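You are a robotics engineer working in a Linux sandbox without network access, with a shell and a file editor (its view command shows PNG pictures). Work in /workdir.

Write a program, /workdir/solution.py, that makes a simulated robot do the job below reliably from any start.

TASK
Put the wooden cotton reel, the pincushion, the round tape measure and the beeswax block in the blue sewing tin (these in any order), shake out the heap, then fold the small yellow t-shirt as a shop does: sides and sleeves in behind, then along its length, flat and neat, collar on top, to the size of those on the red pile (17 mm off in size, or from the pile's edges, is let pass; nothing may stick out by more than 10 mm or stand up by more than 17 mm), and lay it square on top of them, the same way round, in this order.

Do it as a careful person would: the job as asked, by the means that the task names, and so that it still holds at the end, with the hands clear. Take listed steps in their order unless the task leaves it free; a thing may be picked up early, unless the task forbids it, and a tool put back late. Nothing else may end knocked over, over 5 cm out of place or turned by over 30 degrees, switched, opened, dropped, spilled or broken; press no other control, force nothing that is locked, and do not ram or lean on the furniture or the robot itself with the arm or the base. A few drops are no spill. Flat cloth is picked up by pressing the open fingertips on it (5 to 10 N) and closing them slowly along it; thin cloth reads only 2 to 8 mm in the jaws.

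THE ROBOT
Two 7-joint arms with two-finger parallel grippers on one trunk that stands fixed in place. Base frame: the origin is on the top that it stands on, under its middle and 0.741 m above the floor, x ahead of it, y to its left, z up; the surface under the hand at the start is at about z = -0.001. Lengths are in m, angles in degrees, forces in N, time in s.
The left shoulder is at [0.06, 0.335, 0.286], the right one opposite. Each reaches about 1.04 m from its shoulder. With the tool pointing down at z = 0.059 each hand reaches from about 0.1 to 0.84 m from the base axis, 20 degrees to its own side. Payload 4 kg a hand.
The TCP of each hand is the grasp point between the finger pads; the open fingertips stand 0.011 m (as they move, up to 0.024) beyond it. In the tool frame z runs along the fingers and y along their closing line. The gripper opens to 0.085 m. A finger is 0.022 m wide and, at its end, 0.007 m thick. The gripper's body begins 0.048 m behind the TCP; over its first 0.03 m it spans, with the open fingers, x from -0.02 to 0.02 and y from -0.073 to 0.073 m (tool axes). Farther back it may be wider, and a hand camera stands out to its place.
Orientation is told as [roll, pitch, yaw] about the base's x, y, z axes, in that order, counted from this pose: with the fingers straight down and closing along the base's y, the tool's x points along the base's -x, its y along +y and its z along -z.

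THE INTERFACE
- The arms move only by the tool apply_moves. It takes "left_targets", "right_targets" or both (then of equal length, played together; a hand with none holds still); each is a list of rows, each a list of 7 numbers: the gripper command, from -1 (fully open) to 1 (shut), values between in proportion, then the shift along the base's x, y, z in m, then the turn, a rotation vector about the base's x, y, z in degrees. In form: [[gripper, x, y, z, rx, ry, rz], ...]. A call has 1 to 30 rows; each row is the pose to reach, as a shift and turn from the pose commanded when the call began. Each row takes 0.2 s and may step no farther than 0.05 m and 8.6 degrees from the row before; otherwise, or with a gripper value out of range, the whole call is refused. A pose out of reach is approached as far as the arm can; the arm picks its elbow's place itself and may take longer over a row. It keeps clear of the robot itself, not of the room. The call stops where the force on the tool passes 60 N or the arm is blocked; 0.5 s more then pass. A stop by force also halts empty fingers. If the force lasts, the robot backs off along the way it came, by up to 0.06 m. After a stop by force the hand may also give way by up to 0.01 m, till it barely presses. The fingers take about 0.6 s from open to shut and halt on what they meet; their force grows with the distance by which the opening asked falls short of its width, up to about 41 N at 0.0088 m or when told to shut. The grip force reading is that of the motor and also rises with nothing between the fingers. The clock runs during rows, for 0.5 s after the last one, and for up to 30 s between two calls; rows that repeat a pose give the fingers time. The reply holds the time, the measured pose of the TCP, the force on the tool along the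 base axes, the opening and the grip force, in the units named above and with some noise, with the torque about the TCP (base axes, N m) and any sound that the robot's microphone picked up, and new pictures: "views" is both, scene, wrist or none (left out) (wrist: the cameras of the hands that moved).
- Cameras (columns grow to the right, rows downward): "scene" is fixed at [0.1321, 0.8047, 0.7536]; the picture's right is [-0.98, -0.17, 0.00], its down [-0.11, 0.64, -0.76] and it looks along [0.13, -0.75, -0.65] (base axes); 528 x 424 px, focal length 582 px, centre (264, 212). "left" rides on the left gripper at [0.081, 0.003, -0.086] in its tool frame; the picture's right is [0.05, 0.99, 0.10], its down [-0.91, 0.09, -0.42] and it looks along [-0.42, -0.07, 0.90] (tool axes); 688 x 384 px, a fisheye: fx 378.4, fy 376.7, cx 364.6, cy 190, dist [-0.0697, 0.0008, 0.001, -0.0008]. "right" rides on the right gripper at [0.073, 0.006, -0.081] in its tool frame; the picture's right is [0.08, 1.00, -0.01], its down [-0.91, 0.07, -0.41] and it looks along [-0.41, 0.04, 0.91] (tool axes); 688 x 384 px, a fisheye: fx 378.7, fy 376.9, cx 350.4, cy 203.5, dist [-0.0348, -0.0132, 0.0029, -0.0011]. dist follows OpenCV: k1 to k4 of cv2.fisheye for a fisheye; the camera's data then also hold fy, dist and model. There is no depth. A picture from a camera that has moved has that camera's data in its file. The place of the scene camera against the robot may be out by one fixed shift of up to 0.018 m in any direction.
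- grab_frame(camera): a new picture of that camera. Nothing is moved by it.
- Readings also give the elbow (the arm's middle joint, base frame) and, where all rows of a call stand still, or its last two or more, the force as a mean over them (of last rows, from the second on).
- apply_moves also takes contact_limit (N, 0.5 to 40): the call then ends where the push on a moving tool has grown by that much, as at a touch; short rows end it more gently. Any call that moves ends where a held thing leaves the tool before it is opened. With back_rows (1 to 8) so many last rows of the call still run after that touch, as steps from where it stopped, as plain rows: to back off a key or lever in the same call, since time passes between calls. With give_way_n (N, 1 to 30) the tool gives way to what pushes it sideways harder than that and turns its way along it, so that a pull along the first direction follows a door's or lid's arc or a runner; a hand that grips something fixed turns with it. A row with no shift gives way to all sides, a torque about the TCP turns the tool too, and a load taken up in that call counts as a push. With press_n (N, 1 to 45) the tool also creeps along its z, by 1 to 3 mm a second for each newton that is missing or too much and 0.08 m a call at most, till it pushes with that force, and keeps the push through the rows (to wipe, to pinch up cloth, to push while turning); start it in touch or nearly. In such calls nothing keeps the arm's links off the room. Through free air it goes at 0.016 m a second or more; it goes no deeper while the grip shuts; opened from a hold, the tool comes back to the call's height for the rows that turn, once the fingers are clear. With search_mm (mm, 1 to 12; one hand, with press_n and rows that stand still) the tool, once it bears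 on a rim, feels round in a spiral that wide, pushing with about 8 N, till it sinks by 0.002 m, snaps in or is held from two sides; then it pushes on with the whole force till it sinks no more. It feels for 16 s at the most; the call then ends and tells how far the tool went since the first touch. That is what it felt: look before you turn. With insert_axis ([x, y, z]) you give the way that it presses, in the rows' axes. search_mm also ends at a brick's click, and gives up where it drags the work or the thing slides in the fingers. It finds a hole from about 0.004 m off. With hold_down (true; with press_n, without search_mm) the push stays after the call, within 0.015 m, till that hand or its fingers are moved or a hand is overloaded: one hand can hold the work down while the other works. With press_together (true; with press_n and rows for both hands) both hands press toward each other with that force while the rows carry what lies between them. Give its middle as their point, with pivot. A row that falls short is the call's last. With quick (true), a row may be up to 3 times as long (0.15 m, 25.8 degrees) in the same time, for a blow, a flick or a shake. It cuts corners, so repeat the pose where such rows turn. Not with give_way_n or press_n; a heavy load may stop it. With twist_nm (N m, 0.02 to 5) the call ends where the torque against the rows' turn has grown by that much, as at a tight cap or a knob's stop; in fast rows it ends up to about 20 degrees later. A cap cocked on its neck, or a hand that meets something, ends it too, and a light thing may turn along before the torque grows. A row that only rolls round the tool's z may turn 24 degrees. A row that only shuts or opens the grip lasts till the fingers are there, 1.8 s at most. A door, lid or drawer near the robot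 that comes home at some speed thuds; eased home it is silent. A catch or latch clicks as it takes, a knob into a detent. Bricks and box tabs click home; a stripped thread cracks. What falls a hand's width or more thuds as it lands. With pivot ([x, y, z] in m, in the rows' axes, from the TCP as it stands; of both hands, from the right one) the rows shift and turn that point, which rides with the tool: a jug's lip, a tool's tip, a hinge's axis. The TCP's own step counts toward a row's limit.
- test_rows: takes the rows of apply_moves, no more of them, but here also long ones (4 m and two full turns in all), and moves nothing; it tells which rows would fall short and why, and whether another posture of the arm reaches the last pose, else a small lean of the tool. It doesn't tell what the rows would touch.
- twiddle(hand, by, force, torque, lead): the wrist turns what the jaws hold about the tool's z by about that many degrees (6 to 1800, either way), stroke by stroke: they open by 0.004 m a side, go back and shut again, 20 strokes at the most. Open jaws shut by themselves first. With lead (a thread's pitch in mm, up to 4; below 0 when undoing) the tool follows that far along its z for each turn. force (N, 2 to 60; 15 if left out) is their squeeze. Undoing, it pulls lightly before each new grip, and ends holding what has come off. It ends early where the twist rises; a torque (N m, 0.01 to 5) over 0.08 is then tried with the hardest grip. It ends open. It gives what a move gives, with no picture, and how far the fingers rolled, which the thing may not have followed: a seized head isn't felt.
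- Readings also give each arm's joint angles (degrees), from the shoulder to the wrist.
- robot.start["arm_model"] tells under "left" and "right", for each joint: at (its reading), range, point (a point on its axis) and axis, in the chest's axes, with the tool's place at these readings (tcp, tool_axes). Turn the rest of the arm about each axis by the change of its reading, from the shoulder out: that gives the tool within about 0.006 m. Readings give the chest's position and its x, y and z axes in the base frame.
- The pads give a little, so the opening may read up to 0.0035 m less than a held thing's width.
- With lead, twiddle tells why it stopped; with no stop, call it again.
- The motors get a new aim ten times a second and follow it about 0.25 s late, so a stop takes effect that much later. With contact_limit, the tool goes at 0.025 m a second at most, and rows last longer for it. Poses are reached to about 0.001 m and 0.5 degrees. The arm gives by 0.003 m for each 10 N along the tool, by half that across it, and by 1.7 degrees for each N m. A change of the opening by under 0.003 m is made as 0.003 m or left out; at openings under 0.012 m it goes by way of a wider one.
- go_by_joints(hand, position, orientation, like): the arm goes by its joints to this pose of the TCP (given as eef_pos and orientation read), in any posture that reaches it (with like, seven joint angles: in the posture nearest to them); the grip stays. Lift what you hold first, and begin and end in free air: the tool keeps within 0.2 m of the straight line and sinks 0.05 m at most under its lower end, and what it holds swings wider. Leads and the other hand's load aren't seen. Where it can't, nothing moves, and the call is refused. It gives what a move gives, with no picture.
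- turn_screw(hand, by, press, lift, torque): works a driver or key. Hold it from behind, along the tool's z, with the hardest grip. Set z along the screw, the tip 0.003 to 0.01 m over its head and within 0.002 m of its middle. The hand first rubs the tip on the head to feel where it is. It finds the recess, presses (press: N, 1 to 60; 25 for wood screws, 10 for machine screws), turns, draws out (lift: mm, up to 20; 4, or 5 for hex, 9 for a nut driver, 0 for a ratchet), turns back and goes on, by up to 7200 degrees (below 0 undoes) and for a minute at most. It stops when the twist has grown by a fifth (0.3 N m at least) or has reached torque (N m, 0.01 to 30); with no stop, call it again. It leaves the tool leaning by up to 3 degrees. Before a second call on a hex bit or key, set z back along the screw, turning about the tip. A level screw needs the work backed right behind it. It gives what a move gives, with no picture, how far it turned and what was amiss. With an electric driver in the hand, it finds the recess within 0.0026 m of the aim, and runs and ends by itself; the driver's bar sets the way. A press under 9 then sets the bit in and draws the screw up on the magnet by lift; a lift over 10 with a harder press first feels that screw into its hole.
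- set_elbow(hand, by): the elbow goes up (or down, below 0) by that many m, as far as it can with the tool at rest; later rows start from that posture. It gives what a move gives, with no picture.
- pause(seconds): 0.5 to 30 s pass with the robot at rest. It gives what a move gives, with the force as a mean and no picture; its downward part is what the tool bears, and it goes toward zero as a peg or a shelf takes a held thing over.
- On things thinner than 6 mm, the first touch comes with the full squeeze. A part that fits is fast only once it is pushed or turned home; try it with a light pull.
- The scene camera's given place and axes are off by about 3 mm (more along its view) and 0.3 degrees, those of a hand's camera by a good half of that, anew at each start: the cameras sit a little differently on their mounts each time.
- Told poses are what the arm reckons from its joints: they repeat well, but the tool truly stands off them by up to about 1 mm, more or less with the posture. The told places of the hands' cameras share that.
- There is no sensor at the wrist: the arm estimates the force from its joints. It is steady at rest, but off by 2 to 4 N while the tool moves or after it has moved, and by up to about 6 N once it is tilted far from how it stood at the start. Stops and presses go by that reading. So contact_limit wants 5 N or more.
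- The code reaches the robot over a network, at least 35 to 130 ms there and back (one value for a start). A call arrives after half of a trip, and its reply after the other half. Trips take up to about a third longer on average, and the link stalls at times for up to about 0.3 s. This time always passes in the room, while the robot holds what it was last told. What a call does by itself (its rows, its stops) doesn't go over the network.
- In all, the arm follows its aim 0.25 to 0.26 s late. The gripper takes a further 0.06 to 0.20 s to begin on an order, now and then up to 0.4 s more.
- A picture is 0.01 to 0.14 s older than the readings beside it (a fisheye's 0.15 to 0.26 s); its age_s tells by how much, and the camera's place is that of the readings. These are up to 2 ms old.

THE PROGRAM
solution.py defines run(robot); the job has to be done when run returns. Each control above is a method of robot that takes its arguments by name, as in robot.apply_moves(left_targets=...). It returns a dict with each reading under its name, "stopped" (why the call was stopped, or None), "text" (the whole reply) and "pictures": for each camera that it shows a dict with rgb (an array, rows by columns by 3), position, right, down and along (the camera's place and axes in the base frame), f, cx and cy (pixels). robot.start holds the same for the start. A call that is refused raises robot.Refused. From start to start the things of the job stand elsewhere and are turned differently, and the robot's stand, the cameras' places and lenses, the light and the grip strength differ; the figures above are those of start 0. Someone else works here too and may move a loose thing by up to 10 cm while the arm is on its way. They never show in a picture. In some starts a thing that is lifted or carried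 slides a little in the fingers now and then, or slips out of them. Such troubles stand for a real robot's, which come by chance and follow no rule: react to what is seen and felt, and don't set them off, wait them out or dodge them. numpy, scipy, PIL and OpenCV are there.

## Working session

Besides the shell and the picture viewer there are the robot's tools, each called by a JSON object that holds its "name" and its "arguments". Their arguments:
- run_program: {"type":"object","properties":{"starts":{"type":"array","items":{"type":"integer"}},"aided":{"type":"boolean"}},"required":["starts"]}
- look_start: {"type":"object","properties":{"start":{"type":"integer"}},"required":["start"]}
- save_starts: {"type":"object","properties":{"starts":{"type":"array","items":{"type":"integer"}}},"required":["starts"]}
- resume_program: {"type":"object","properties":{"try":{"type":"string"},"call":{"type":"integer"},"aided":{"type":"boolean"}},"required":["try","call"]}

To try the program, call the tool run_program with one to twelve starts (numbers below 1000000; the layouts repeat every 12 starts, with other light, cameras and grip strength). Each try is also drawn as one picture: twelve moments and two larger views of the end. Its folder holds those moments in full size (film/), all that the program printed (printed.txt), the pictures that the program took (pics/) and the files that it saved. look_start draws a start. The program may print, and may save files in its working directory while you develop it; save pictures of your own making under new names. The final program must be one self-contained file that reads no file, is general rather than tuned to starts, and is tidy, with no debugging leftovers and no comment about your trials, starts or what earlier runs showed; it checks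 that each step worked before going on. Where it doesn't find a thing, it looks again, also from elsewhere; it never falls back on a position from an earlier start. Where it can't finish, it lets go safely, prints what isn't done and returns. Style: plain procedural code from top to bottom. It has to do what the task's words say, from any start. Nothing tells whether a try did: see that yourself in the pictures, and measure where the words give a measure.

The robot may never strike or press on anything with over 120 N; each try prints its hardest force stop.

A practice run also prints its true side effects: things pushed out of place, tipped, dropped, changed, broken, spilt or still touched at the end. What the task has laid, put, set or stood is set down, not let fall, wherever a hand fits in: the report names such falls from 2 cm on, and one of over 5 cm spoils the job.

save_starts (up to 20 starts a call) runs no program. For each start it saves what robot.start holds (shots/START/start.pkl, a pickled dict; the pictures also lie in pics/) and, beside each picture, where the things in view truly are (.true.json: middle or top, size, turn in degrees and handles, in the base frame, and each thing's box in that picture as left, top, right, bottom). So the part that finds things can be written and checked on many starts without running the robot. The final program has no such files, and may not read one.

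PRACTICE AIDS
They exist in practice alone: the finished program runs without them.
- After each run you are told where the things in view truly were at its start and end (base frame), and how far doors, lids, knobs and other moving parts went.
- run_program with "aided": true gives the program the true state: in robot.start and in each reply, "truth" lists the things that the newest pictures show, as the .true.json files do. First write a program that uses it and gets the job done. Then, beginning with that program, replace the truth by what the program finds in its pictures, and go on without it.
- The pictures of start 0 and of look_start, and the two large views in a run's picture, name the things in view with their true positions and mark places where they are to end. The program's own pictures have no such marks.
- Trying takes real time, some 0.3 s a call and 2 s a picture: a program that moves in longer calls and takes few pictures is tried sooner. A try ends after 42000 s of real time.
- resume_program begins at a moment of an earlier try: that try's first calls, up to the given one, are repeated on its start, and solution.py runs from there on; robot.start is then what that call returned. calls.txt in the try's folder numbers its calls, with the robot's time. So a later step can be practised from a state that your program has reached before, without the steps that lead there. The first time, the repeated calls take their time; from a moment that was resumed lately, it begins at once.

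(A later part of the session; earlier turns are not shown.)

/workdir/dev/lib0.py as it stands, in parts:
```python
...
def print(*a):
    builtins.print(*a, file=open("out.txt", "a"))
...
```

View /workdir/pics/a.png

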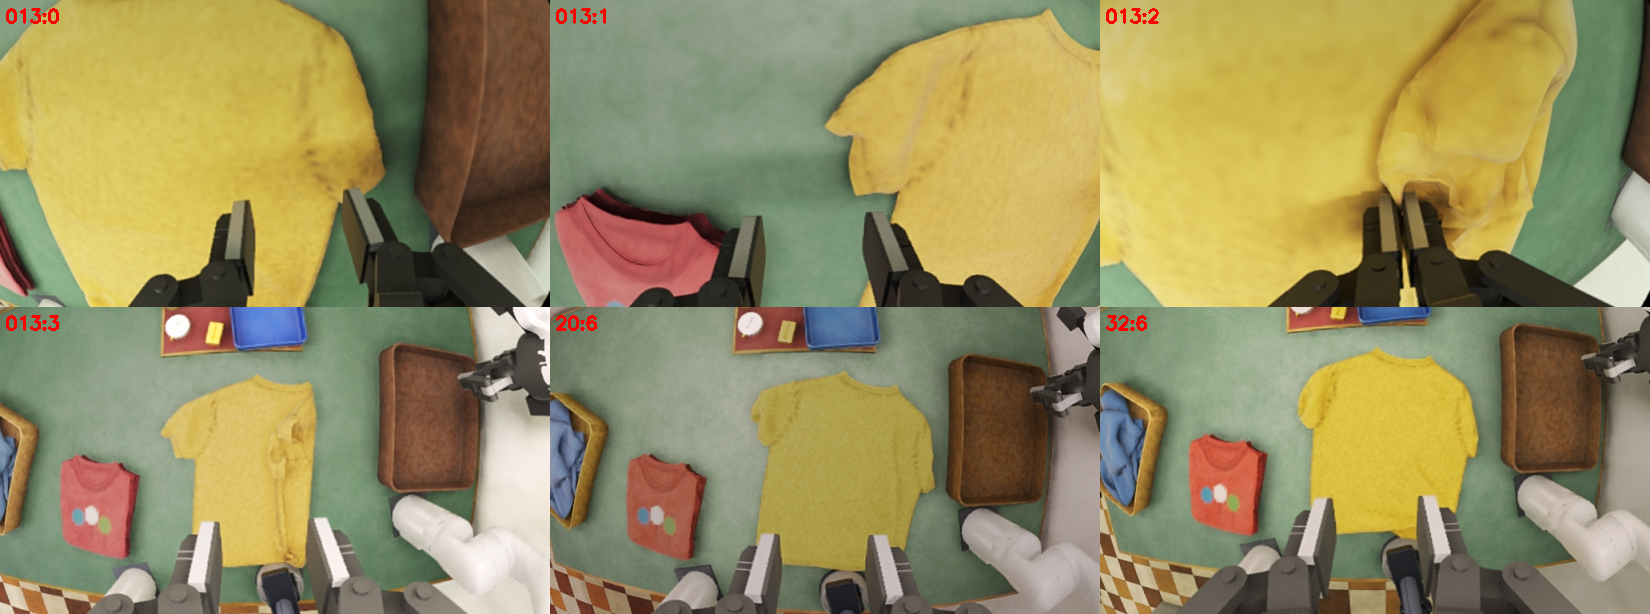

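```bash
cd /workdir; ls; ls dev runs; wc -l dev/*.py; cat dev/a_motion.py
```

```text
dev
pics
runs
shots
show_truth.py
solution.py
start0
dev:
a_motion.py
chk.py
e.py
fake.py
fitik.py
geo.py
kin.py
layouts.pkl
lib0.py
maps0.py
maps1.py
mk.py
o.sh
pre.py
sheet.py
tab.py
top.py
v.py
z_dev.py
z_exp.py

runs:
002_start1
004_start0
005_start8
006_start11
006_start2
006_start7
006_start9
008_start20
008_start32
008_start44
008_start8
009_start8
010_start8
011_start8
012_start8
013_start8
014_start20
014_start32
014_start44
014_start56
  325 dev/a_motion.py
   15 dev/chk.py
   46 dev/e.py
   34 dev/fake.py
   20 dev/fitik.py
   40 dev/geo.py
   22 dev/kin.py
  101 dev/lib0.py
   24 dev/maps0.py
   22 dev/maps1.py
   13 dev/mk.py
   31 dev/pre.py
   19 dev/sheet.py
   39 dev/tab.py
   33 dev/top.py
    9 dev/v.py
   46 dev/z_dev.py
   17 dev/z_exp.py
  856 total
import cv2
import numpy as np
from scipy.spatial.transform import Rotation

HANDS = ('left', 'right')
OTHER = {'left': 'right', 'right': 'left'}
UP = np.array([0.0, 0.0, 1.0])
WIDEST = 0.085                      # opening of the jaws
WRIST = 0.31                        # from the wrist joint to the TCP
UPPER_ARM, FOREARM = 0.421, 0.314
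TABLE = (1.45, 0.80)                # along the back wall, and out from it
SHELF_DEPTH, SHELF_HEIGHT = 0.34, 0.785
BRACKET_HEIGHT = 0.655

st = {}                             # the robot, its newest readings and what has been found


class Failed(Exception):
    """A step could not be done."""


# ---------------------------------------------------------------- geometry

def unit(v):
    return np.asarray(v, float) / (np.linalg.norm(v) + 1e-12)


def heading(degrees):
    a = np.radians(degrees)
    return np.array([np.cos(a), np.sin(a), 0.0])


def bearing(v):
    return float(np.degrees(np.arctan2(v[1], v[0])))


def wrap(degrees, period=360.0):
    return (degrees + period / 2) % period - period / 2


def at(point, height):
    """The place at this height above the table."""
    return np.array([point[0], point[1], st['table_z'] + height])


def turn(axis, degrees):
    x, y, z = axis
    s, c = np.sin(np.radians(degrees)), np.cos(np.radians(degrees))
    k = 1 - c
    return np.array([[c + x * x * k, x * y * k - z * s, x * z * k + y * s],
                     [x * y * k + z * s, c + y * y * k, y * z * k - x * s],
                     [x * z * k - y * s, y * z * k + x * s, c + z * z * k]])


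def turn_between(first, second):
    return Rotation.from_matrix(second @ first.T).as_rotvec(degrees=True)


def tool(facing, lean=0.0, toward=0.0):
    """Tool axes: fingers down with the camera on the side `facing`, then leant to point `toward`."""
    upright = np.column_stack([heading(facing), heading(facing - 90), -UP])
    return turn(heading(toward - 90), lean) @ upright


def on_table(points):
    """Distances from the side wall and from the back wall."""
    return (np.asarray(points)[..., :2] - st['corner']) @ st['table_axes'].T


# ---------------------------------------------------------------- the arms' model

def pose(hand):
    angles = Rotation.from_euler('xyz', st['now'][hand + '_orientation'], degrees=True)
    return np.array(st['now'][hand + '_eef_pos']), angles.as_matrix() @ tool(180)


def joints(hand):
    return np.array(st['now'][hand + '_joint angles'], float)


def shoulder(hand):
    return np.r_[st['arm'][hand]['point'][0, :2], st['arm'][hand]['point'][1, 2]]


def read_arms(start):
    st['arm'] = {}
    for hand in HANDS:
        arm = {key: np.array(value, float) for key, value in start['arm_model'][hand].items()}
        arm['axis'] /= np.linalg.norm(arm['axis'], axis=1, keepdims=True)
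        arm['point'] += start['chest position']
        arm['tcp'] += start['chest position']
        st['arm'][hand] = arm


def kinematics(hand, q):
    """TCP, tool axes, and a point and the direction of each joint's axis."""
    arm = st['arm'][hand]
    rot, shift = np.eye(3), np.zeros(3)
    points, axes = np.empty((7, 3)), np.empty((7, 3))
    for i in range(7):
        points[i], axes[i] = rot @ arm['point'][i] + shift, rot @ arm['axis'][i]
        rot = rot @ turn(arm['axis'][i], q[i] - arm['at'][i])
        shift = points[i] - rot @ arm['point'][i]
    return rot @ arm['tcp'] + shift, rot @ arm['tool_axes'].T, points, axes


def settle(hand, q, position, axes, free=np.ones(7), rounds=8):
    """Joint angles for a pose by the least change from q, as the arm finds them; None if out of reach."""
    for _ in range(rounds):
        tcp, now, points, directions = kinematics(hand, q)
        error = np.r_[position - tcp, 0.5 * np.cross(now.T, axes.T).sum(0)]
        if np.abs(error).max() < 0.0007:
            return q
        jacobian = np.vstack([np.cross(directions, tcp - points).T, directions.T]) * free
        change = np.degrees(jacobian.T @ np.linalg.solve(jacobian @ jacobian.T + 1e-5 * np.eye(6), error))
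        q = q + change * min(1.0, 25 / np.abs(change).max())
    return None


def posture(hand, position, axes, twist=0.0):
    """Elbow-up joint angles for a pose, with the upper arm twisted as given; None if there are none."""
    wrist = position - WRIST * axes[:, 2] - shoulder(hand)
    span = np.linalg.norm(wrist)
    if not 0.25 < span < 0.728:
        return None
    spin = st['arm'][hand]['axis'][0, 2]
    lift = np.arccos((UPPER_ARM ** 2 + span ** 2 - FOREARM ** 2) / (2 * UPPER_ARM * span))
    bend = np.arccos((span ** 2 - UPPER_ARM ** 2 - FOREARM ** 2) / (2 * UPPER_ARM * FOREARM))
    q = np.array([bearing(wrist) * spin, np.degrees(np.arccos(wrist[2] / span) - lift), 0, np.degrees(bend), 0, 0, 0])
    _, straight, _, directions = kinematics(hand, q)
    m = straight.T @ axes
    a, b, c = np.degrees([np.arctan2(m[1, 2], m[0, 2]), np.arccos(np.clip(m[2, 2], -1, 1)), np.arctan2(m[2, 1], -m[2, 0])])
    if abs(a) > 110:
        a, b, c = wrap(a + 180), -b, wrap(c + 180)
    q[4:] = np.array([a, b, c]) * np.sign((directions[4:] * straight.T[[2, 1, 2]]).sum(1))
    for part in np.linspace(0, twist, 1 + int(np.ceil(abs(twist) / 20))):
        q[2] = part
        q = settle(hand, q, position, axes, free=np.array([1, 1, 0, 1, 1, 1, 1]))
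        if q is None:
            return None
    return wrap(q)


def joint_room(hand, q):
    limits = st['arm'][hand]['range']
    return min((q - limits[:, 0]).min(), (limits[:, 1] - q).min())


def arm_balls(hand, q, gap=0.05):
    """The arm as balls (x, y, z, radius): pedestal, upper arm, forearm, then the hand."""
    tcp, axes, points, _ = kinematics(hand, q)
    top = shoulder(hand)
    balls = [(*top[:2], z, 0.05) for z in (0.03, 0.09, 0.15, 0.21)] + [(*top, 0.068)]
    balls += [(*(top + f * (points[3] - top)), r) for f, r in ((0.2, 0.058), (0.4, 0.05), (0.6, 0.05), (0.8, 0.055), (1, 0.062))]
    balls += [(*(points[3] + f * (points[5] - points[3])), r) for f, r in ((0.25, 0.054), (0.5, 0.046), (0.75, 0.045), (1, 0.052))]
    parts = [(0, 0, -0.25, 0.045), (0, 0, -0.2, 0.042), (0, 0, -0.15, 0.042), (0, 0, -0.105, 0.042),
             (0.055, 0.02, -0.16, 0.03), (0.055, -0.02, -0.16, 0.03), (0.083, 0, -0.093, 0.024), (-0.045, 0, -0.12, 0.02)]
    for side in (-1, 1):
        parts += [(0, side * (0.035 + 0.22 * gap), -0.066, 0.02), (0, side * (0.015 + gap / 2), -0.028, 0.016),
                  (0, side * (0.004 + gap / 2), 0.005, 0.011)]
    parts = np.array(parts)
    return np.vstack([balls, np.column_stack([tcp + parts[:, :3] @ axes.T, parts[:, 3]])])


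def ball_gap(some, others):
    return (np.linalg.norm(some[:, None, :3] - others[None, :, :3], axis=2) - some[:, None, 3] - others[None, :, 3]).min()


MAST = np.array([(0, 0, 0.03, 0.055), (0.025, 0, 0.09, 0.038), (-0.05, 0, 0.105, 0.035), (-0.085, 0, 0.11, 0.035)]
                + [(-0.005 - 0.2 * z, 0, 0.11 + z, 0.02) for z in np.arange(0.03, 0.9, 0.03)])


def room_gap(balls):
    """The least distance of an arm from the walls, the shelf, the mast, the table and its own pedestal."""
    moving = balls[5:]
    along, out = on_table(moving).T
    height, radius = moving[:, 2] - st['table_z'], moving[:, 3]
    shelf = np.hypot(np.maximum(out - SHELF_DEPTH, 0), np.maximum(SHELF_HEIGHT - height, 0))
    strut = BRACKET_HEIGHT + (SHELF_HEIGHT - BRACKET_HEIGHT) * out / 0.28
    bracket = np.hypot(np.minimum(np.abs(along - 0.015), np.abs(along - TABLE[0] + 0.015)),
                       np.maximum.reduce([0.9 * (strut - height), out - 0.28, 0 * out]))
    gaps = np.minimum.reduce([along, out, shelf, bracket]) - radius
    return min(gaps.min(), (height - radius)[:-6].min(), ball_gap(moving, MAST), ball_gap(balls[15:], balls[:7]))


# ---------------------------------------------------------------- moving

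def command(name, **arguments):
    st['now'] = getattr(st['robot'], name)(**arguments)
    return st['now']


def jaw(hand):
    return st['now'][hand + '_finger_gap']


def grip_value(gap):
    return float(np.clip(1 - 2 * gap / WIDEST, -1, 1))


def in_rows(paths, begin, pace=0.045, swing=8.0):
    """Waypoints (position, axes, opening; None keeps one) cut into equally many rows for each hand."""
    last, rows = dict(begin), {hand: [] for hand in paths}
    for k in range(max(map(len, paths.values()))):
        goal = {}
        for hand, path in paths.items():
            given = (*path[min(k, len(path) - 1)], None, None)
            goal[hand] = [old if new is None else np.asarray(new, float) for old, new in zip(last[hand], given)]
        turns = {hand: turn_between(last[hand][1], goal[hand][1]) for hand in paths}
        count = int(np.ceil(max(max(np.linalg.norm(goal[hand][0] - last[hand][0]) / pace,
                                    np.linalg.norm(turns[hand]) / swing, 1) for hand in paths)))
        for hand in paths:
            (p, axes, gap), (to, _, to_gap) = last[hand], goal[hand]
            rows[hand] += [(p + f * (to - p), turn(unit(turns[hand]), f * np.linalg.norm(turns[hand])) @ axes, gap + f * (to_gap - gap))
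                           for f in np.arange(1, count + 1) / count]
        last = goal
    return rows


def forecast(rows, angles):
    """The least clearance along the rows (below 0 if they can't be done) and the joint angles after them."""
    angles = dict(angles)
    balls = {hand: arm_balls(hand, q) for hand, q in angles.items()}
    least = 1.0
    for k in range(len(next(iter(rows.values())))):
        for hand in rows:
            position, axes, gap = rows[hand][k]
            angles[hand] = settle(hand, angles[hand], position, axes)
            if angles[hand] is None or joint_room(hand, angles[hand]) < 1.5 or angles[hand][3] < 12:
                return -1.0, None
            balls[hand] = arm_balls(hand, angles[hand], gap)
            least = min(least, room_gap(balls[hand]))
        if len(balls) == 2:
            least = min(least, ball_gap(*balls.values()))
    return least, angles


def clearance(pace=0.045, **paths):
    """The least clearance if the hands went along these waypoints from where they are."""
    begin = {hand: (*pose(hand), st['gap'][hand]) for hand in paths}
    return forecast(in_rows(paths, begin, pace), {hand: joints(hand) for hand in HANDS})[0]


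def move(pace=0.045, rest=0, options=None, **paths):
    """Move the hands along waypoints, at most `pace` metres a row, and stand still for `rest` rows."""
    options = options or {}
    begin = {hand: (*pose(hand), st['gap'][hand]) for hand in paths}
    rows = in_rows(paths, begin, pace, 24.0 if options.get('quick') else 8.0)
    angles = {hand: joints(hand) for hand in HANDS}
    if forecast(rows, angles)[0] < min(-0.003, max(forecast({hand: [begin[hand]] for hand in paths}, angles)[0], -0.5) - 0.003):
        raise Failed('an arm has no room for its move')
    rows = {hand: [begin[hand]] + row + row[-1:] * rest for hand, row in rows.items()}
    for first in range(0, len(next(iter(rows.values()))) - 1, 30):
        targets = {}
        for hand, row in rows.items():
            origin, origin_axes, _ = row[first]
            part = row[first + 1:first + 31]
            targets[hand + '_targets'] = [[grip_value(gap), *(p - origin), *turn_between(origin_axes, axes)] for p, axes, gap in part]
            st['gap'][hand] = float(part[-1][2])
        if command('apply_moves', **targets, **options)['stopped']:
            return False
    return True


def joint_line_is_free(hand, first, second, other, floor):
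    for f in np.linspace(0, 1, 3 + int(np.abs(second - first)[:6].max() / 5 + abs(second - first)[6] / 30))[1:-1]:
        balls = arm_balls(hand, first + f * (second - first), st['gap'][hand])
        if min(room_gap(balls), ball_gap(balls, other)) < floor[0] or (balls[13:, 2] - balls[13:, 3]).min() < floor[1]:
            return False
    return True


def joint_route(hand, goal):
    """Postures that lead to the goal by straight lines in the joints; None if no way is found."""
    now = joints(hand)
    other = arm_balls(OTHER[hand], joints(OTHER[hand]), st['gap'][OTHER[hand]])
    ends = [arm_balls(hand, q, st['gap'][hand]) for q in (now, goal)]
    floor = (min(0.012, *(min(room_gap(b), ball_gap(b, other)) - 0.002 for b in ends)),
             min(st['table_z'] + 0.13, *((b[13:, 2] - b[13:, 3]).min() - 0.01 for b in ends)))
    if joint_line_is_free(hand, now, goal, other, floor):
        return [goal]
    chance = np.random.default_rng(0)
    for spread in np.linspace(8, 50, 250):
        via = now + chance.uniform(0.2, 0.8, 7) * (goal - now) + chance.normal(0, spread, 7) * [1, 0.6, 1, 0.6, 0.5, 0.6, 0.3]
        if (joint_room(hand, via) > 4 and room_gap(arm_balls(hand, via, st['gap'][hand])) > 0.012
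                and joint_line_is_free(hand, now, via, other, floor) and joint_line_is_free(hand, via, goal, other, floor)):
            return [via, goal]
    return None


def go_to_posture(hand, goal):
    route = joint_route(hand, goal)
    if route is None:
        raise Failed('the %s arm finds no way' % hand)
    while route:
        position, axes, _, _ = kinematics(hand, route[0])
        orientation = Rotation.from_matrix(axes @ tool(180).T).as_euler('xyz', degrees=True)
        try:
            command('go_by_joints', hand=hand, position=position.tolist(), orientation=orientation.tolist(), like=route[0].tolist())
        except st['robot'].Refused:
            if np.abs(route[0] - joints(hand)).max() < 15:
                raise Failed('the %s arm finds no way' % hand)
            route.insert(0, (route[0] + joints(hand)) / 2)
            continue
        if st['now']['stopped']:
            raise Failed('the %s arm was stopped on its way' % hand)
        route.pop(0)


def free_posture(hand, position, axes, gap=0.05, margin=0.008):
    for twist in (0, 25, -25, 50, -50):
        q = posture(hand, position, axes, twist)
        if q is None and twist == 0:
            return None
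        if q is not None and joint_room(hand, q) > 3 and room_gap(arm_balls(hand, q, gap)) > margin:
            return q
    return None


def travel(hand, position, axes):
    """Take an empty hand through free air to a pose, in an elbow-up posture."""
    goal = free_posture(hand, np.asarray(position, float), axes, st['gap'][hand])
    if goal is None:
        raise Failed('the %s hand does not reach' % hand)
    go_to_posture(hand, goal)
```

```bash
cd /workdir; cat dev/z_dev.py dev/z_exp.py dev/pre.py dev/e.py dev/mk.py dev/fake.py dev/geo.py dev/tab.py dev/top.py dev/sheet.py dev/o.sh
```

```text
# ======== development harness
import builtins, pickle, time, traceback
DEV = dict(n=0, shots=[], log=[], t0=time.time())
def log(*a):
    with open('out.txt', 'a') as f: builtins.print(*a, file=f)
def command(name, **arguments):
    t = time.time(); t0 = st['now']['t']
    r = st['now'] = getattr(st['robot'], name)(**arguments)
    DEV['n'] += 1
    hands = [h for h in HANDS if h + '_targets' in arguments or arguments.get('hand') == h]
    s = f"[{DEV['n']}] {name[:5]} {time.time()-t:.0f}s t {r['t']} +{r['t']-t0:.1f}"
    for h in hands: s += f" | {h[0]} {r[h+'_eef_pos']} gap {r[h+'_finger_gap']} F {r[h+'_ft_force']} q {[round(x) for x in r[h+'_joint angles']]}"
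    log(s)
    for l in r['text'].split('\n'):
        if l and not l.startswith(('t:', 'left_', 'right_', 'chest', 'left joints allow', 'right joints allow', 'truth', 'hardest', 'stops so')): log('    !!', l[:200])
    return r
def snap(*cams, tag=''):
    for c in cams:
        r = st['robot'].grab_frame(camera=c)
        DEV['n'] += 1
        DEV['shots'].append(dict(r['pictures'][c], cam=c, tag=tag, call=DEV['n'], truth=r.get('truth'), reading={k: v for k, v in st['now'].items() if k not in ('pictures', 'text', 'truth')}))
        tr = [x for x in r.get('truth') or [] if 'yellow' in x['name']]
        if tr: DEV['shirt'] = tr[0]
        log(f"[{DEV['n']}] snap#{len(DEV['shots'])-1} {c} {tag}", *[f"top {x['top_z']} open {x['lies_open']} own {x['own_corners']} neck {x['neck']}" for x in tr[:1] if c == cams[-1]])
    return DEV['shots'][-1]
def dev_finish():
    pickle.dump(DEV['shots'], open('shots.pkl', 'wb'))
    pickle.dump({k: v for k, v in st.items() if k not in ('robot', 'now')}, open('st.pkl', 'wb'))
    log('real total', round(time.time() - DEV['t0']))
_move = move
def move(pace=0.045, rest=0, options=None, **paths):
    try: return _move(pace, rest, options, **paths)
    except Failed:
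        rows = in_rows(paths, {h: (*pose(h), st['gap'][h]) for h in paths}, pace); q = {h: joints(h) for h in HANDS}
        for k in range(len(next(iter(rows.values())))):
            s = f'  why row {k}'; bad = False
            for h in rows:
                n = settle(h, q[h], *rows[h][k][:2])
                if n is None: s += f' {h} unreachable'; bad = True; continue
                q[h] = n; g = room_gap(arm_balls(h, n, rows[h][k][2])); bad |= g < -0.003 or joint_room(h, n) < 1.5 or n[3] < 12
                s += f' {h} {rows[h][k][0].round(3)} {n.round()} room {g:.3f}'
            g = ball_gap(*[arm_balls(h, q[h]) for h in HANDS])
            if bad or g < -0.003: log(s, 'arms', round(g, 3)); break
        raise
def run(robot):
    st.update(robot=robot, now=robot.start)
    st['gap'] = {h: (0.0 if jaw(h) < 0.02 else jaw(h)) for h in HANDS}
    read_arms(robot.start if 'arm_model' in robot.start else ARM0)
    try: main()
    except Exception: log(traceback.format_exc())
    finally: dev_finish()
def layout8(zt):
    st.update(corner=np.array([0.57, -0.687]), table_axes=np.array([[0.2385, 0.9711], [-0.9711, 0.2385]]), table_z=zt)
def T(u, v, h): return at(st['corner'] + np.array([u, v]) @ st['table_axes'], h)
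def pinch(force=7, gap=0.04, close=6, **spots):
    """spots: hand -> (tip point on the support, axes)"""
    move(**{h: [(p + 0.07 * UP - a[:, 2] * 0.021, a, gap), (p + 0.011 * UP - a[:, 2] * 0.021,)] for h, (p, a) in spots.items()})
    g = grip_value(gap)
    rows = [[g, 0, 0, 0, 0, 0, 0]] * 4 + [[g + (1 - g) * k / close, 0, 0, 0, 0, 0, 0] for k in range(1, close + 1)]
    for h in spots: st['gap'][h] = 0.0
    return command('apply_moves', **{h + '_targets': rows for h in spots}, press_n=force)
A = -13.8
def push_board():
    travel('left', T(0.57, 0.40, 0.16), tool(A))
    move(left=[(T(0.57, 0.40, 0.0145),)])
    move(left=[(T(0.57, 0.225, 0.0145),)], pace=0.012)
    move(left=[(T(0.57, 0.26, 0.02),), (T(0.62, 0.40, 0.2),)])
def release(*hands, gap=0.035, up=0.12):
    move(**{h: [(None, None, gap)] for h in hands})
    move(**{h: [(pose(h)[0] + up * UP,)] for h in hands})
def overview():
    travel('right', T(0.28, 0.30, 0.30), tool(A + 30))
    travel('left', T(0.58, 0.42, 0.53), tool(A, 15, A))
    snap('left', tag='over')
def path(*ws): return {h: [x[h] for x in ws] for h in HANDS}
def to_hem():
    travel('right', [0.40, -0.28, 0.3], tool(10))
    push_board()
    travel('left', [0.30, 0.08, 0.25], tool(-90))
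    pinch(left=(at([0.285, 0.022], 0), tool(-90)), close=3)
    move(left=[([0.30, 0.04, 0.06],), ([0.33, 0.14, 0.10],)], right=[([0.3, -0.2, 0.25], tool(50)), ([0.10, -0.075, 0.2], tool(90))])
    pinch(right=(at([0.095, -0.078], 0), tool(90)), close=3)
    u0 = 0.595
    move(left=[([0.33, 0.14, 0.3],), (T(u0 + 0.235, 0.37, 0.42), tool(A - 20, 25, A))], right=[([0.2, -0.08, 0.3],), (T(u0 - 0.18, 0.28, 0.42), tool(A + 20, 30, 25))])
    move(left=[(T(u0 + 0.235, 0.44, 0.32), tool(A - 20)), (T(u0 + 0.235, 0.27, 0.035),)], right=[(T(u0 - 0.21, 0.37, 0.32), tool(A + 20)), (T(u0 - 0.21, 0.27, 0.035),)])
    release(*HANDS)
    travel('right', [0.30, -0.16, 0.15], tool(A + 15))
    travel('left', [0.32, 0.12, 0.15], tool(A + 10))
    snap('right', 'left')
    c = DEV['shirt']['own_corners'] if 'DRY' not in globals() else [[.298,-.16,.001],[.318,.122,.002]]
    pinch(left=(at(c[1], 0), tool(A + 10)), right=(at(c[0], 0), tool(A + 15)), close=2, gap=0.03)
def both(v, h, lean, u0=0.575, w=0.135): return dict(left=(T(u0 + w, v, h), tool(A, lean, A)), right=(T(u0 - w, v, h), tool(A, lean, A + (20 if lean < 0 else 0))))
def arc(p, q, height, n=6, end=0.035):
    return [(at(p + (q - p) * (1 - np.cos(t)) / 2, 0.028 + (end - 0.028) * t / np.pi + height * np.sin(t)),) for t in np.linspace(0, np.pi, n + 1)[1:]]
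def resumed():
    layout8(0.0)
    travel('right', [0.22, -0.14, 0.16], tool(-90, 15, -90)) if False else None
    travel('left', [0.38, 0.16, 0.13], tool(A))
    travel('right', [0.27, -0.17, 0.13], tool(A))
    snap('right', 'left')
    ax = heading(-18); lat = heading(72)
    far = np.array([0.225, -0.218, 0]); near = np.array([0.049, -0.118, 0])
    travel('left', at(near, 0.14), tool(-18))
    travel('right', at(far, 0.14), tool(-18, 15, -130))
    pinch(left=(at(near, 0), tool(-18)), right=(at(far, 0), tool(-18, 15, -130)), close=2, gap=0.03)
    move(left=arc(near, near + lat * 0.10, 0.04), right=arc(far, far + lat * 0.18, 0.075), pace=0.03)
    snap('right')
    release(*HANDS)
    overview()
def main():
    if st['now']['t'] > 0: return resumed()
    n, zt = which(); layout8(zt)
    if n in (44, 56):
        travel('right', [0.40, -0.28, 0.3], tool(10))
        p = at([0.462, 0.028], 0.011 + 0.024 + 0.004)
        travel('left', p + 0.15 * UP, tool(-20))
        move(left=[(p + 0.1 * UP, None, 0.02), (p,)], rest=2)
        g = grip_value(0.02)
        for f in ((12, 20) if n == 44 else (30, 42)):
            command('apply_moves', left_targets=[[g, 0, 0, 0, 0, 0, 0]] * 8 + [[g, 0.005 * k, 0, 0, 0, 0, 0] for k in range(1, 5)], press_n=f)
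            snap('scene'); log([t for t in DEV['shots'][-1]['truth'] if t['name'] == 'mending board'])
        return
    to_hem()
    move(**path(both(0.36, 0.3, 10), both(0.33, 0.52, 30)), rest=1)
    snap('scene', 'left')
    Q = dict(quick=True)
    if n == 20:
        move(**path(*[both(0.33, 0.62, 35), both(0.33, 0.62, 35), both(0.33, 0.50, 30)] * 3), pace=0.14, options=Q, rest=2)
        snap('scene', 'left')
        move(**path(both(0.23, 0.45, 40), both(0.23, 0.385, 30), both(0.33, 0.33, 15), both(0.50, 0.20, -8), both(0.62, 0.034, -24)))
    else:
        move(**path(*[both(0.42, 0.52, 15), both(0.42, 0.52, 15), both(0.30, 0.52, 35), both(0.30, 0.52, 35)] * 2), pace=0.14, options=Q, rest=5)
        snap('scene', 'left')
        move(**path(both(0.50, 0.48, 0)), rest=2)
        move(**path(both(0.40, 0.5, 18), both(0.30, 0.5, 35), both(0.30, 0.44, 30), both(0.38, 0.33, 10), both(0.47, 0.22, -8), both(0.56, 0.11, -20)), pace=0.149, options=Q)
        move(**path(both(0.62, 0.034, -24)))
    release(*HANDS)
    overview()
import sys,pickle,glob
keys={}
for f in glob.glob('shots/*/start.pkl'):
    s=pickle.load(open(f,'rb')); n=int(f.split('/')[1])
    import json
    zt=[t['foot_top_z'][0] for c in ('scene','left','right') for t in json.load(open(f'shots/{n}/pics/000_{c}.true.json'))['things'] if t['name']=='mending board'][0]
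    keys[tuple(s['left_eef_pos'][:2])]=(n,zt)
src=''.join(open(f).read() for f in sys.argv[1:])
src+=f"\nKEYS={keys!r}\ndef which():\n    p=np.array(S['robot'].start['left_eef_pos'][:2]); return KEYS[min(KEYS,key=lambda k:np.abs(p-k).sum())]\n"
open('solution.py','w').write(src); compile(src,'s','exec')
s=pickle.load(open('shots/0/start.pkl','rb'))
open('solution.py','a').write(f"ARM0={ {k:s[k] for k in ('arm_model','chest position')}!r}\n")
src=open('solution.py').read().replace("S['robot'].start['left_eef_pos']","st['robot'].start['left_eef_pos']"); open('solution.py','w').write(src)
"""kinematic dry run: fake.py start [run folder with shots.pkl for the truth]"""
import sys,pickle,os,json,numpy as np
from scipy.spatial.transform import Rotation
G={}
exec(compile(open('/workdir/solution.py').read(),'/workdir/solution.py','exec'),G)
class Robot:
    class Refused(Exception): pass
    def __init__(s,n,reading=None,truth=None):
        s.start=pickle.load(open(f'/workdir/shots/{n}/start.pkl','rb'))
        if reading: s.start.update(reading)
        s.r=dict(s.start); s.truth=truth or json.load(open(f'/workdir/shots/{n}/pics/000_scene.true.json'))['things']
    def out(s,h,q,dt=0):
        p,R,_,_=G['kinematics'](h,q); s.r=dict(s.r); s.r.update({h+'_eef_pos':p.round(4).tolist(),h+'_orientation':Rotation.from_matrix(R@G['tool'](180).T).as_euler('xyz',degrees=True).tolist(),h+'_joint angles':list(q),'text':'','t':round(s.r['t']+dt,1)}); return s.r
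    def go_by_joints(s,hand,position,orientation,like): return s.out(hand,np.array(like),4)
    def apply_moves(s,**kw):
        for h in G['HANDS']:
            if h+'_targets' in kw:
                q=np.array(s.r[h+'_joint angles']); p,R,_,_=G['kinematics'](h,q); n=len(kw[h+'_targets']); assert n<=30
                last=np.zeros(7); k=3 if kw.get('quick') else 1
                for row in kw[h+'_targets']:
                    assert np.linalg.norm(np.array(row[1:4])-last[1:4])<=0.05*k; last=np.array(row)
                    q=G['settle'](h,q,p+row[1:4],Rotation.from_rotvec(row[4:],degrees=True).as_matrix()@R)
                s.out(h,q); s.r[h+'_finger_gap']=round(max(0.003,(1-row[0])/2*0.085),4)
        s.r['t']=round(s.r['t']+0.2*n+0.7,1)
        return s.r
    def pause(s,seconds): return s.r
    def grab_frame(s,camera): return dict(pictures=s.start['pictures'],truth=s.truth)
if __name__=='__main__':
    reading=truth=None
    if len(sys.argv)>2:
        sh=pickle.load(open(f'/workdir/runs/{sys.argv[2]}/shots.pkl','rb'))[int(sys.argv[3])]; reading,truth=sh['reading'],sh['truth']
    os.makedirs('/tmp/dry',exist_ok=True); os.chdir('/tmp/dry'); open('out.txt','w').close()
    G['DRY']=True
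    G['run'](Robot(int(sys.argv[1]),reading,truth)); print(open('out.txt').read().splitlines()[-2][:150])
import numpy as np, cv2
def project(cam, P):
    d = np.asarray(P, float) - cam['position']
    x, y, z = d @ cam['right'], d @ cam['down'], d @ cam['along']
    if cam.get('model') == 'fisheye':
        r = np.hypot(x, y) + 1e-12
        t = np.arctan2(r, z)
        k = cam['dist']
        s = t * (1 + k[0] * t**2 + k[1] * t**4 + k[2] * t**6 + k[3] * t**8) / r
        s = np.where(t < 1.15, s, 1e6)
        return np.stack([cam['cx'] + cam['f'] * x * s, cam['cy'] + cam['fy'] * y * s], -1)
    z = np.maximum(z, 1e-6)
    return np.stack([cam['cx'] + cam['f'] * x / z, cam['cy'] + cam.get('fy', cam['f']) * y / z], -1)
def topdown(cam, z, x0=-0.25, x1=0.85, y0=-0.6, y1=1.1, res=0.0025):
    # rows: x decreasing downward; columns: y decreasing rightwards
    xs = np.arange(x1, x0, -res); ys = np.arange(y1, y0, -res)
    X, Y = np.meshgrid(xs, ys, indexing='ij')
    uv = project(cam, np.stack([X, Y, np.full_like(X, z)], -1)).astype(np.float32)
    h, w = cam['rgb'].shape[:2]
    ok = (uv[..., 0] > 0) & (uv[..., 0] < w - 1) & (uv[..., 1] > 0) & (uv[..., 1] < h - 1)
    uv[~ok] = -10
    return cv2.remap(cam['rgb'], uv[..., 0], uv[..., 1], cv2.INTER_LINEAR), ok
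def rays(cam, uv):
    uv = np.asarray(uv, float)
    x, y = (uv[..., 0] - cam['cx']) / cam['f'], (uv[..., 1] - cam['cy']) / cam.get('fy', cam['f'])
    z = np.ones_like(x)
    if cam.get('model') == 'fisheye':
        r = np.hypot(x, y) + 1e-12; t = r.copy(); k = cam['dist']
        for _ in range(12): t = r / (1 + k[0] * t**2 + k[1] * t**4 + k[2] * t**6 + k[3] * t**8)
        x, y, z = x / r * np.sin(t), y / r * np.sin(t), np.cos(t)
    d = x[..., None] * cam['right'] + y[..., None] * cam['down'] + z[..., None] * cam['along']
    return d / np.linalg.norm(d, axis=-1, keepdims=True)
def onplane(cam, uv, z):
    d = rays(cam, uv)
    return cam['position'] + d * ((z - cam['position'][2]) / d[..., 2])[..., None]
def tri(*obs):
    A = 0; b = 0
    for c, uv in obs:
        d = rays(c, uv); M = np.eye(3) - np.outer(d, d); A = A + M; b = b + M @ c['position']
    return np.linalg.solve(A, b)
import sys; sys.path.insert(0,'dev')
from geo import *
import pickle,json,glob
np.set_printoptions(precision=3,suppress=True)
def green(rgb):
    hsv=cv2.cvtColor(cv2.GaussianBlur(rgb,(0,0),1.0),cv2.COLOR_RGB2HSV)
    r,g,b=[cv2.GaussianBlur(rgb[...,i].astype(np.float32),(0,0),1.0) for i in range(3)]
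    m=((g>1.13*r)&(g>1.08*b)&(g>40)).astype(np.uint8)
    m=cv2.morphologyEx(m,cv2.MORPH_OPEN,np.ones((5,5),np.uint8))
    n,l,st,_=cv2.connectedComponentsWithStats(m)
    return np.isin(l,[i for i in range(1,n) if st[i,4]>3000])
def table(s,zt):
    P=[]
    for c in ('left','right'):
        cam=s['pictures'][c]; m=green(cam['rgb'])
        cs,_=cv2.findContours(m.astype(np.uint8),cv2.RETR_EXTERNAL,cv2.CHAIN_APPROX_NONE)
        for k in cs:
            k=k[:,0]; k=k[(k[:,0]>3)&(k[:,0]<684)&(k[:,1]>3)&(k[:,1]<380)]
            P.append(onplane(cam,k,zt)[:,:2])
    P=np.vstack(P); best=None
    for a in np.radians(np.arange(-70,70,0.25)):
        d=P@[np.cos(a),np.sin(a)]; top=np.percentile(d,98); k=np.abs(d-top)<0.006
        if best is None or k.sum()>best[0]: best=(k.sum(),a,np.median(d[k]))
    _,a,d=best; v=-np.array([np.cos(a),np.sin(a)]); u=np.array([-np.sin(a),np.cos(a)])
    return np.degrees(a), -v*(d+0.008)+u*(np.percentile(P@u,0.5)-0.008),u,v
if __name__=='__main__':
  out={}
  for i in range(12):
    s=pickle.load(open(f'shots/{i}/start.pkl','rb')); T={}
    for j in glob.glob('shots/*'):
        if int(j[6:])%12==i:
            for c in ['scene','left','right']:
                for t in json.load(open(f'{j}/pics/000_{c}.true.json'))['things']:
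                    if t['name'] not in T or j==f'shots/{i}': T[t['name']]=t
    a,B,u,v=table(s,T['mending board']['foot_top_z'][0])
    f=lambda p:np.array([(np.array(p[:2])-B)@u,(np.array(p[:2])-B)@v]).round(2)
    print(i,round(a,1),'R',f([.06,-.33]),'post',f([0,0]),'L',f([.06,.33]),*[f"{k.split()[0]} {f(T[k]['centre'])} {T[k].get('yaw',a)-a:.0f}" for k in ['mending board','dark willow basket','wicker basket','folded red t-shirt','small yellow t-shirt'] if k in T])
    out[i]=(a,B,u,v,T)
  pickle.dump(out,open('dev/layouts.pkl','wb'))
"""top.py half res z run:idx+idx,idx ... : top-down views round the shirt (a+b are blended)"""
import sys; sys.path.insert(0,'dev')
from geo import *
import pickle,glob
from PIL import Image
half,res,z=map(float,sys.argv[1:4]); tiles=[]
for a in sys.argv[4:]:
    r,_,ix=a.partition(':')
    d=sorted(glob.glob(f'runs/*start{r}') if r.isdigit() and (r=='0' or r[0]!='0') else glob.glob(f'runs/{r}*'))[-1]
    sh=pickle.load(open(d+'/shots.pkl','rb'))
    for g in ix.split(','):
        try: cs=[sh[int(i)] for i in g.split('+')]
        except IndexError: continue
        t=[x for c in cs for x in (c['truth'] or []) if 'yellow' in x['name']]
        if t: cx,cy=t[0]['centre'][:2]
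        else:
            c=cs[-1]; im=c['rgb'].astype(int); m=(im[...,0]>1.5*im[...,2])&(im[...,1]>1.3*im[...,2])&(im[...,0]>150)
            vv,uu=np.nonzero(m); cx,cy=np.median(onplane(c,np.c_[uu,vv] if len(uu) else [[344,150]],z),0)[:2]
        out=None
        for c in cs:
            c=dict(c)
            if len(cs)>1 and c['cam']!='scene': c['rgb']=c['rgb'][:255]
            im,ok=topdown(c,z,cx-half,cx+half,cy-half,cy+half,res)
            if out is None: out=im
            out[ok]=im[ok]
        n=int(2*half/res)-1; out=np.ascontiguousarray(out[:n,:n])
        for k,p in enumerate(t[0]['own_corners']+[t[0]['neck']] if t else []):
            cv2.circle(out,(int((cy+half-p[1])/res),int((cx+half-p[0])/res)),2,(255,0,0),-1)
        for k in np.arange(0,2*half,0.1): cv2.line(out,(int(k/res),n-8),(int(k/res),n),(255,255,255),1)
        cv2.putText(out,f'{r}:{g}',(3,14),0,0.45,(255,255,255),1); tiles.append(out)
cols=min(len(tiles),max(1,1600//n))
while len(tiles)%cols: tiles.append(0*tiles[0])
Image.fromarray(np.vstack([np.hstack(tiles[k:k+cols]) for k in range(0,len(tiles),cols)])).save('pics/a.png')
"""sheet.py run:idx,idx ...   (run = glob fragment of the folder name)"""
import sys,pickle,glob,numpy as np,cv2
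from PIL import Image
ims=[]
for a in sys.argv[1:]:
    r,_,ix=a.partition(':')
    d=sorted(glob.glob(f'runs/*start{r}') if r.isdigit() and (r=='0' or r[0]!='0') else glob.glob(f'runs/{r}*'))[-1]
    sh=pickle.load(open(d+'/shots.pkl','rb'))
    for i in ([int(x) for x in ix.split(',')] if ix else range(len(sh))): ims.append((f'{r}:{i}',sh[i]['rgb']))
n=len(ims); cols=1 if n==1 else 2 if n<=4 else 3
sc=1 if n<=4 else 0.8
w,h=int(688*sc),int(384*sc)
W=Image.new('RGB',(w*cols,h*((n+cols-1)//cols)))
for k,(name,im) in enumerate(ims):
    f=h/im.shape[0]
    im=cv2.resize(im,None,fx=f,fy=f,interpolation=cv2.INTER_AREA).copy()
    cv2.putText(im,name,(5,22),0,0.6,(255,0,0),2)
    W.paste(Image.fromarray(im),(w*(k%cols),h*(k//cols)))
W.save('pics/a.png')
#!/bin/bash
# o.sh N [pattern]: logs of the newest N runs
for d in $(ls -d /workdir/runs/* | tail -$1); do echo == $(basename $d); sed 's/ q \[[^]]*\]//g; s/, /,/g; s/\b0\././g' $d/out.txt | grep -E "${2:-.}" | cut -c1-260; done
```

```bash
cd /workdir; python3 dev/top.py 0.35 0.0015 0 012:-1 013:-1 014_start20:-1; ls runs/014_start20 runs/014_start20/film; cat shots/0/pics/000_scene.true.json | python3 -c "
import json,sys
for t in json.load(sys.stdin)['things']: print(t)"
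```

```text
runs/014_start20:
calls.txt
film
film.png
out.txt
pics
printed.txt
shots.pkl
solution.py
st.pkl

runs/014_start20/film:
00_0s.png
01_8s.png
02_23s.png
03_30s.png
04_39s.png
05_48s.png
06_63s.png
07_72s.png
08_75s.png
09_80s.png
10_92s.png
11_97s.png
{'name': 'wooden cotton reel', 'centre': [0.423, 0.25, 0.031], 'size': [0.032, 0.032, 0.042], 'yaw': 168.0, 'tilt': 0, 'foot_top_z': [0.01, 0.052], 'box': [137, 294, 161, 327]}
{'name': 'blue sewing tin inside', 'top': [0.415, 0.13, 0.014], 'size': [0.13, 0.16], 'yaw': 97.0}
{'name': 'pincushion', 'centre': [0.454, 0.296, 0.03], 'size': [0.048, 0.048, 0.04], 'yaw': 8.0, 'tilt': 0, 'foot_top_z': [0.01, 0.05], 'box': [104, 316, 138, 352]}
{'name': 'round tape measure', 'centre': [0.363, 0.304, 0.019], 'size': [0.05, 0.05, 0.018], 'yaw': -3.0, 'tilt': 0, 'foot_top_z': [0.01, 0.028], 'box': [156, 332, 193, 365]}
{'name': 'beeswax block', 'centre': [0.333, 0.249, 0.02], 'size': [0.045, 0.028, 0.02], 'yaw': 60.0, 'tilt': 0, 'foot_top_z': [0.01, 0.03], 'box': [188, 307, 219, 338]}
{'name': 'small yellow t-shirt', 'centre': [0.125, 0.166, 0.031], 'corners': [[0.241, 0.224, 0.011], [0.16, 0.271, 0.001], [0.031, 0.086, 0.003], [0.082, 0.061, 0.003]], 'top_z': 0.111, 'own_corners': [[0.135, 0.086, 0.001], [0.121, 0.158, 0.001], [0.223, 0.223, 0.0], [0.051, 0.104, 0.0]], 'lies_open': 0.21, 'neck': [0.142, 0.253, 0.005], 'box': [264, 250, 363, 358]}
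{'name': 'blue sewing tin', 'centre': [0.415, 0.13, 0.028], 'size': [0.14, 0.17, 0.035], 'yaw': 97.0, 'tilt': 0, 'foot_top_z': [0.01, 0.045], 'box': [118, 225, 227, 297]}
{'name': 'mending board', 'centre': [0.407, 0.199, 0.005], 'size': [0.29, 0.19, 0.011], 'yaw': -83.0, 'tilt': 0, 'foot_top_z': [-0.001, 0.01], 'box': [90, 241, 233, 377]}
{'name': 'folded red t-shirt', 'centre': [0.081, 0.527, 0.031], 'size': [0.189, 0.229, 0.021], 'yaw': -99.0, 'tilt': 0, 'foot_top_z': [0.02, 0.041]}
{'name': 'dark willow basket', 'centre': [0.402, -0.233, 0.037], 'size': [0.3, 0.23, 0.075], 'yaw': 14.0, 'tilt': 0, 'foot_top_z': [-0.001, 0.074], 'box': [154, 101, 300, 190]}
{'name': 'folded red t-shirt', 'centre': [0.08, 0.523, 0.009], 'size': [0.189, 0.229, 0.021], 'yaw': -101.0, 'tilt': 0, 'foot_top_z': [-0.003, 0.022]}
```

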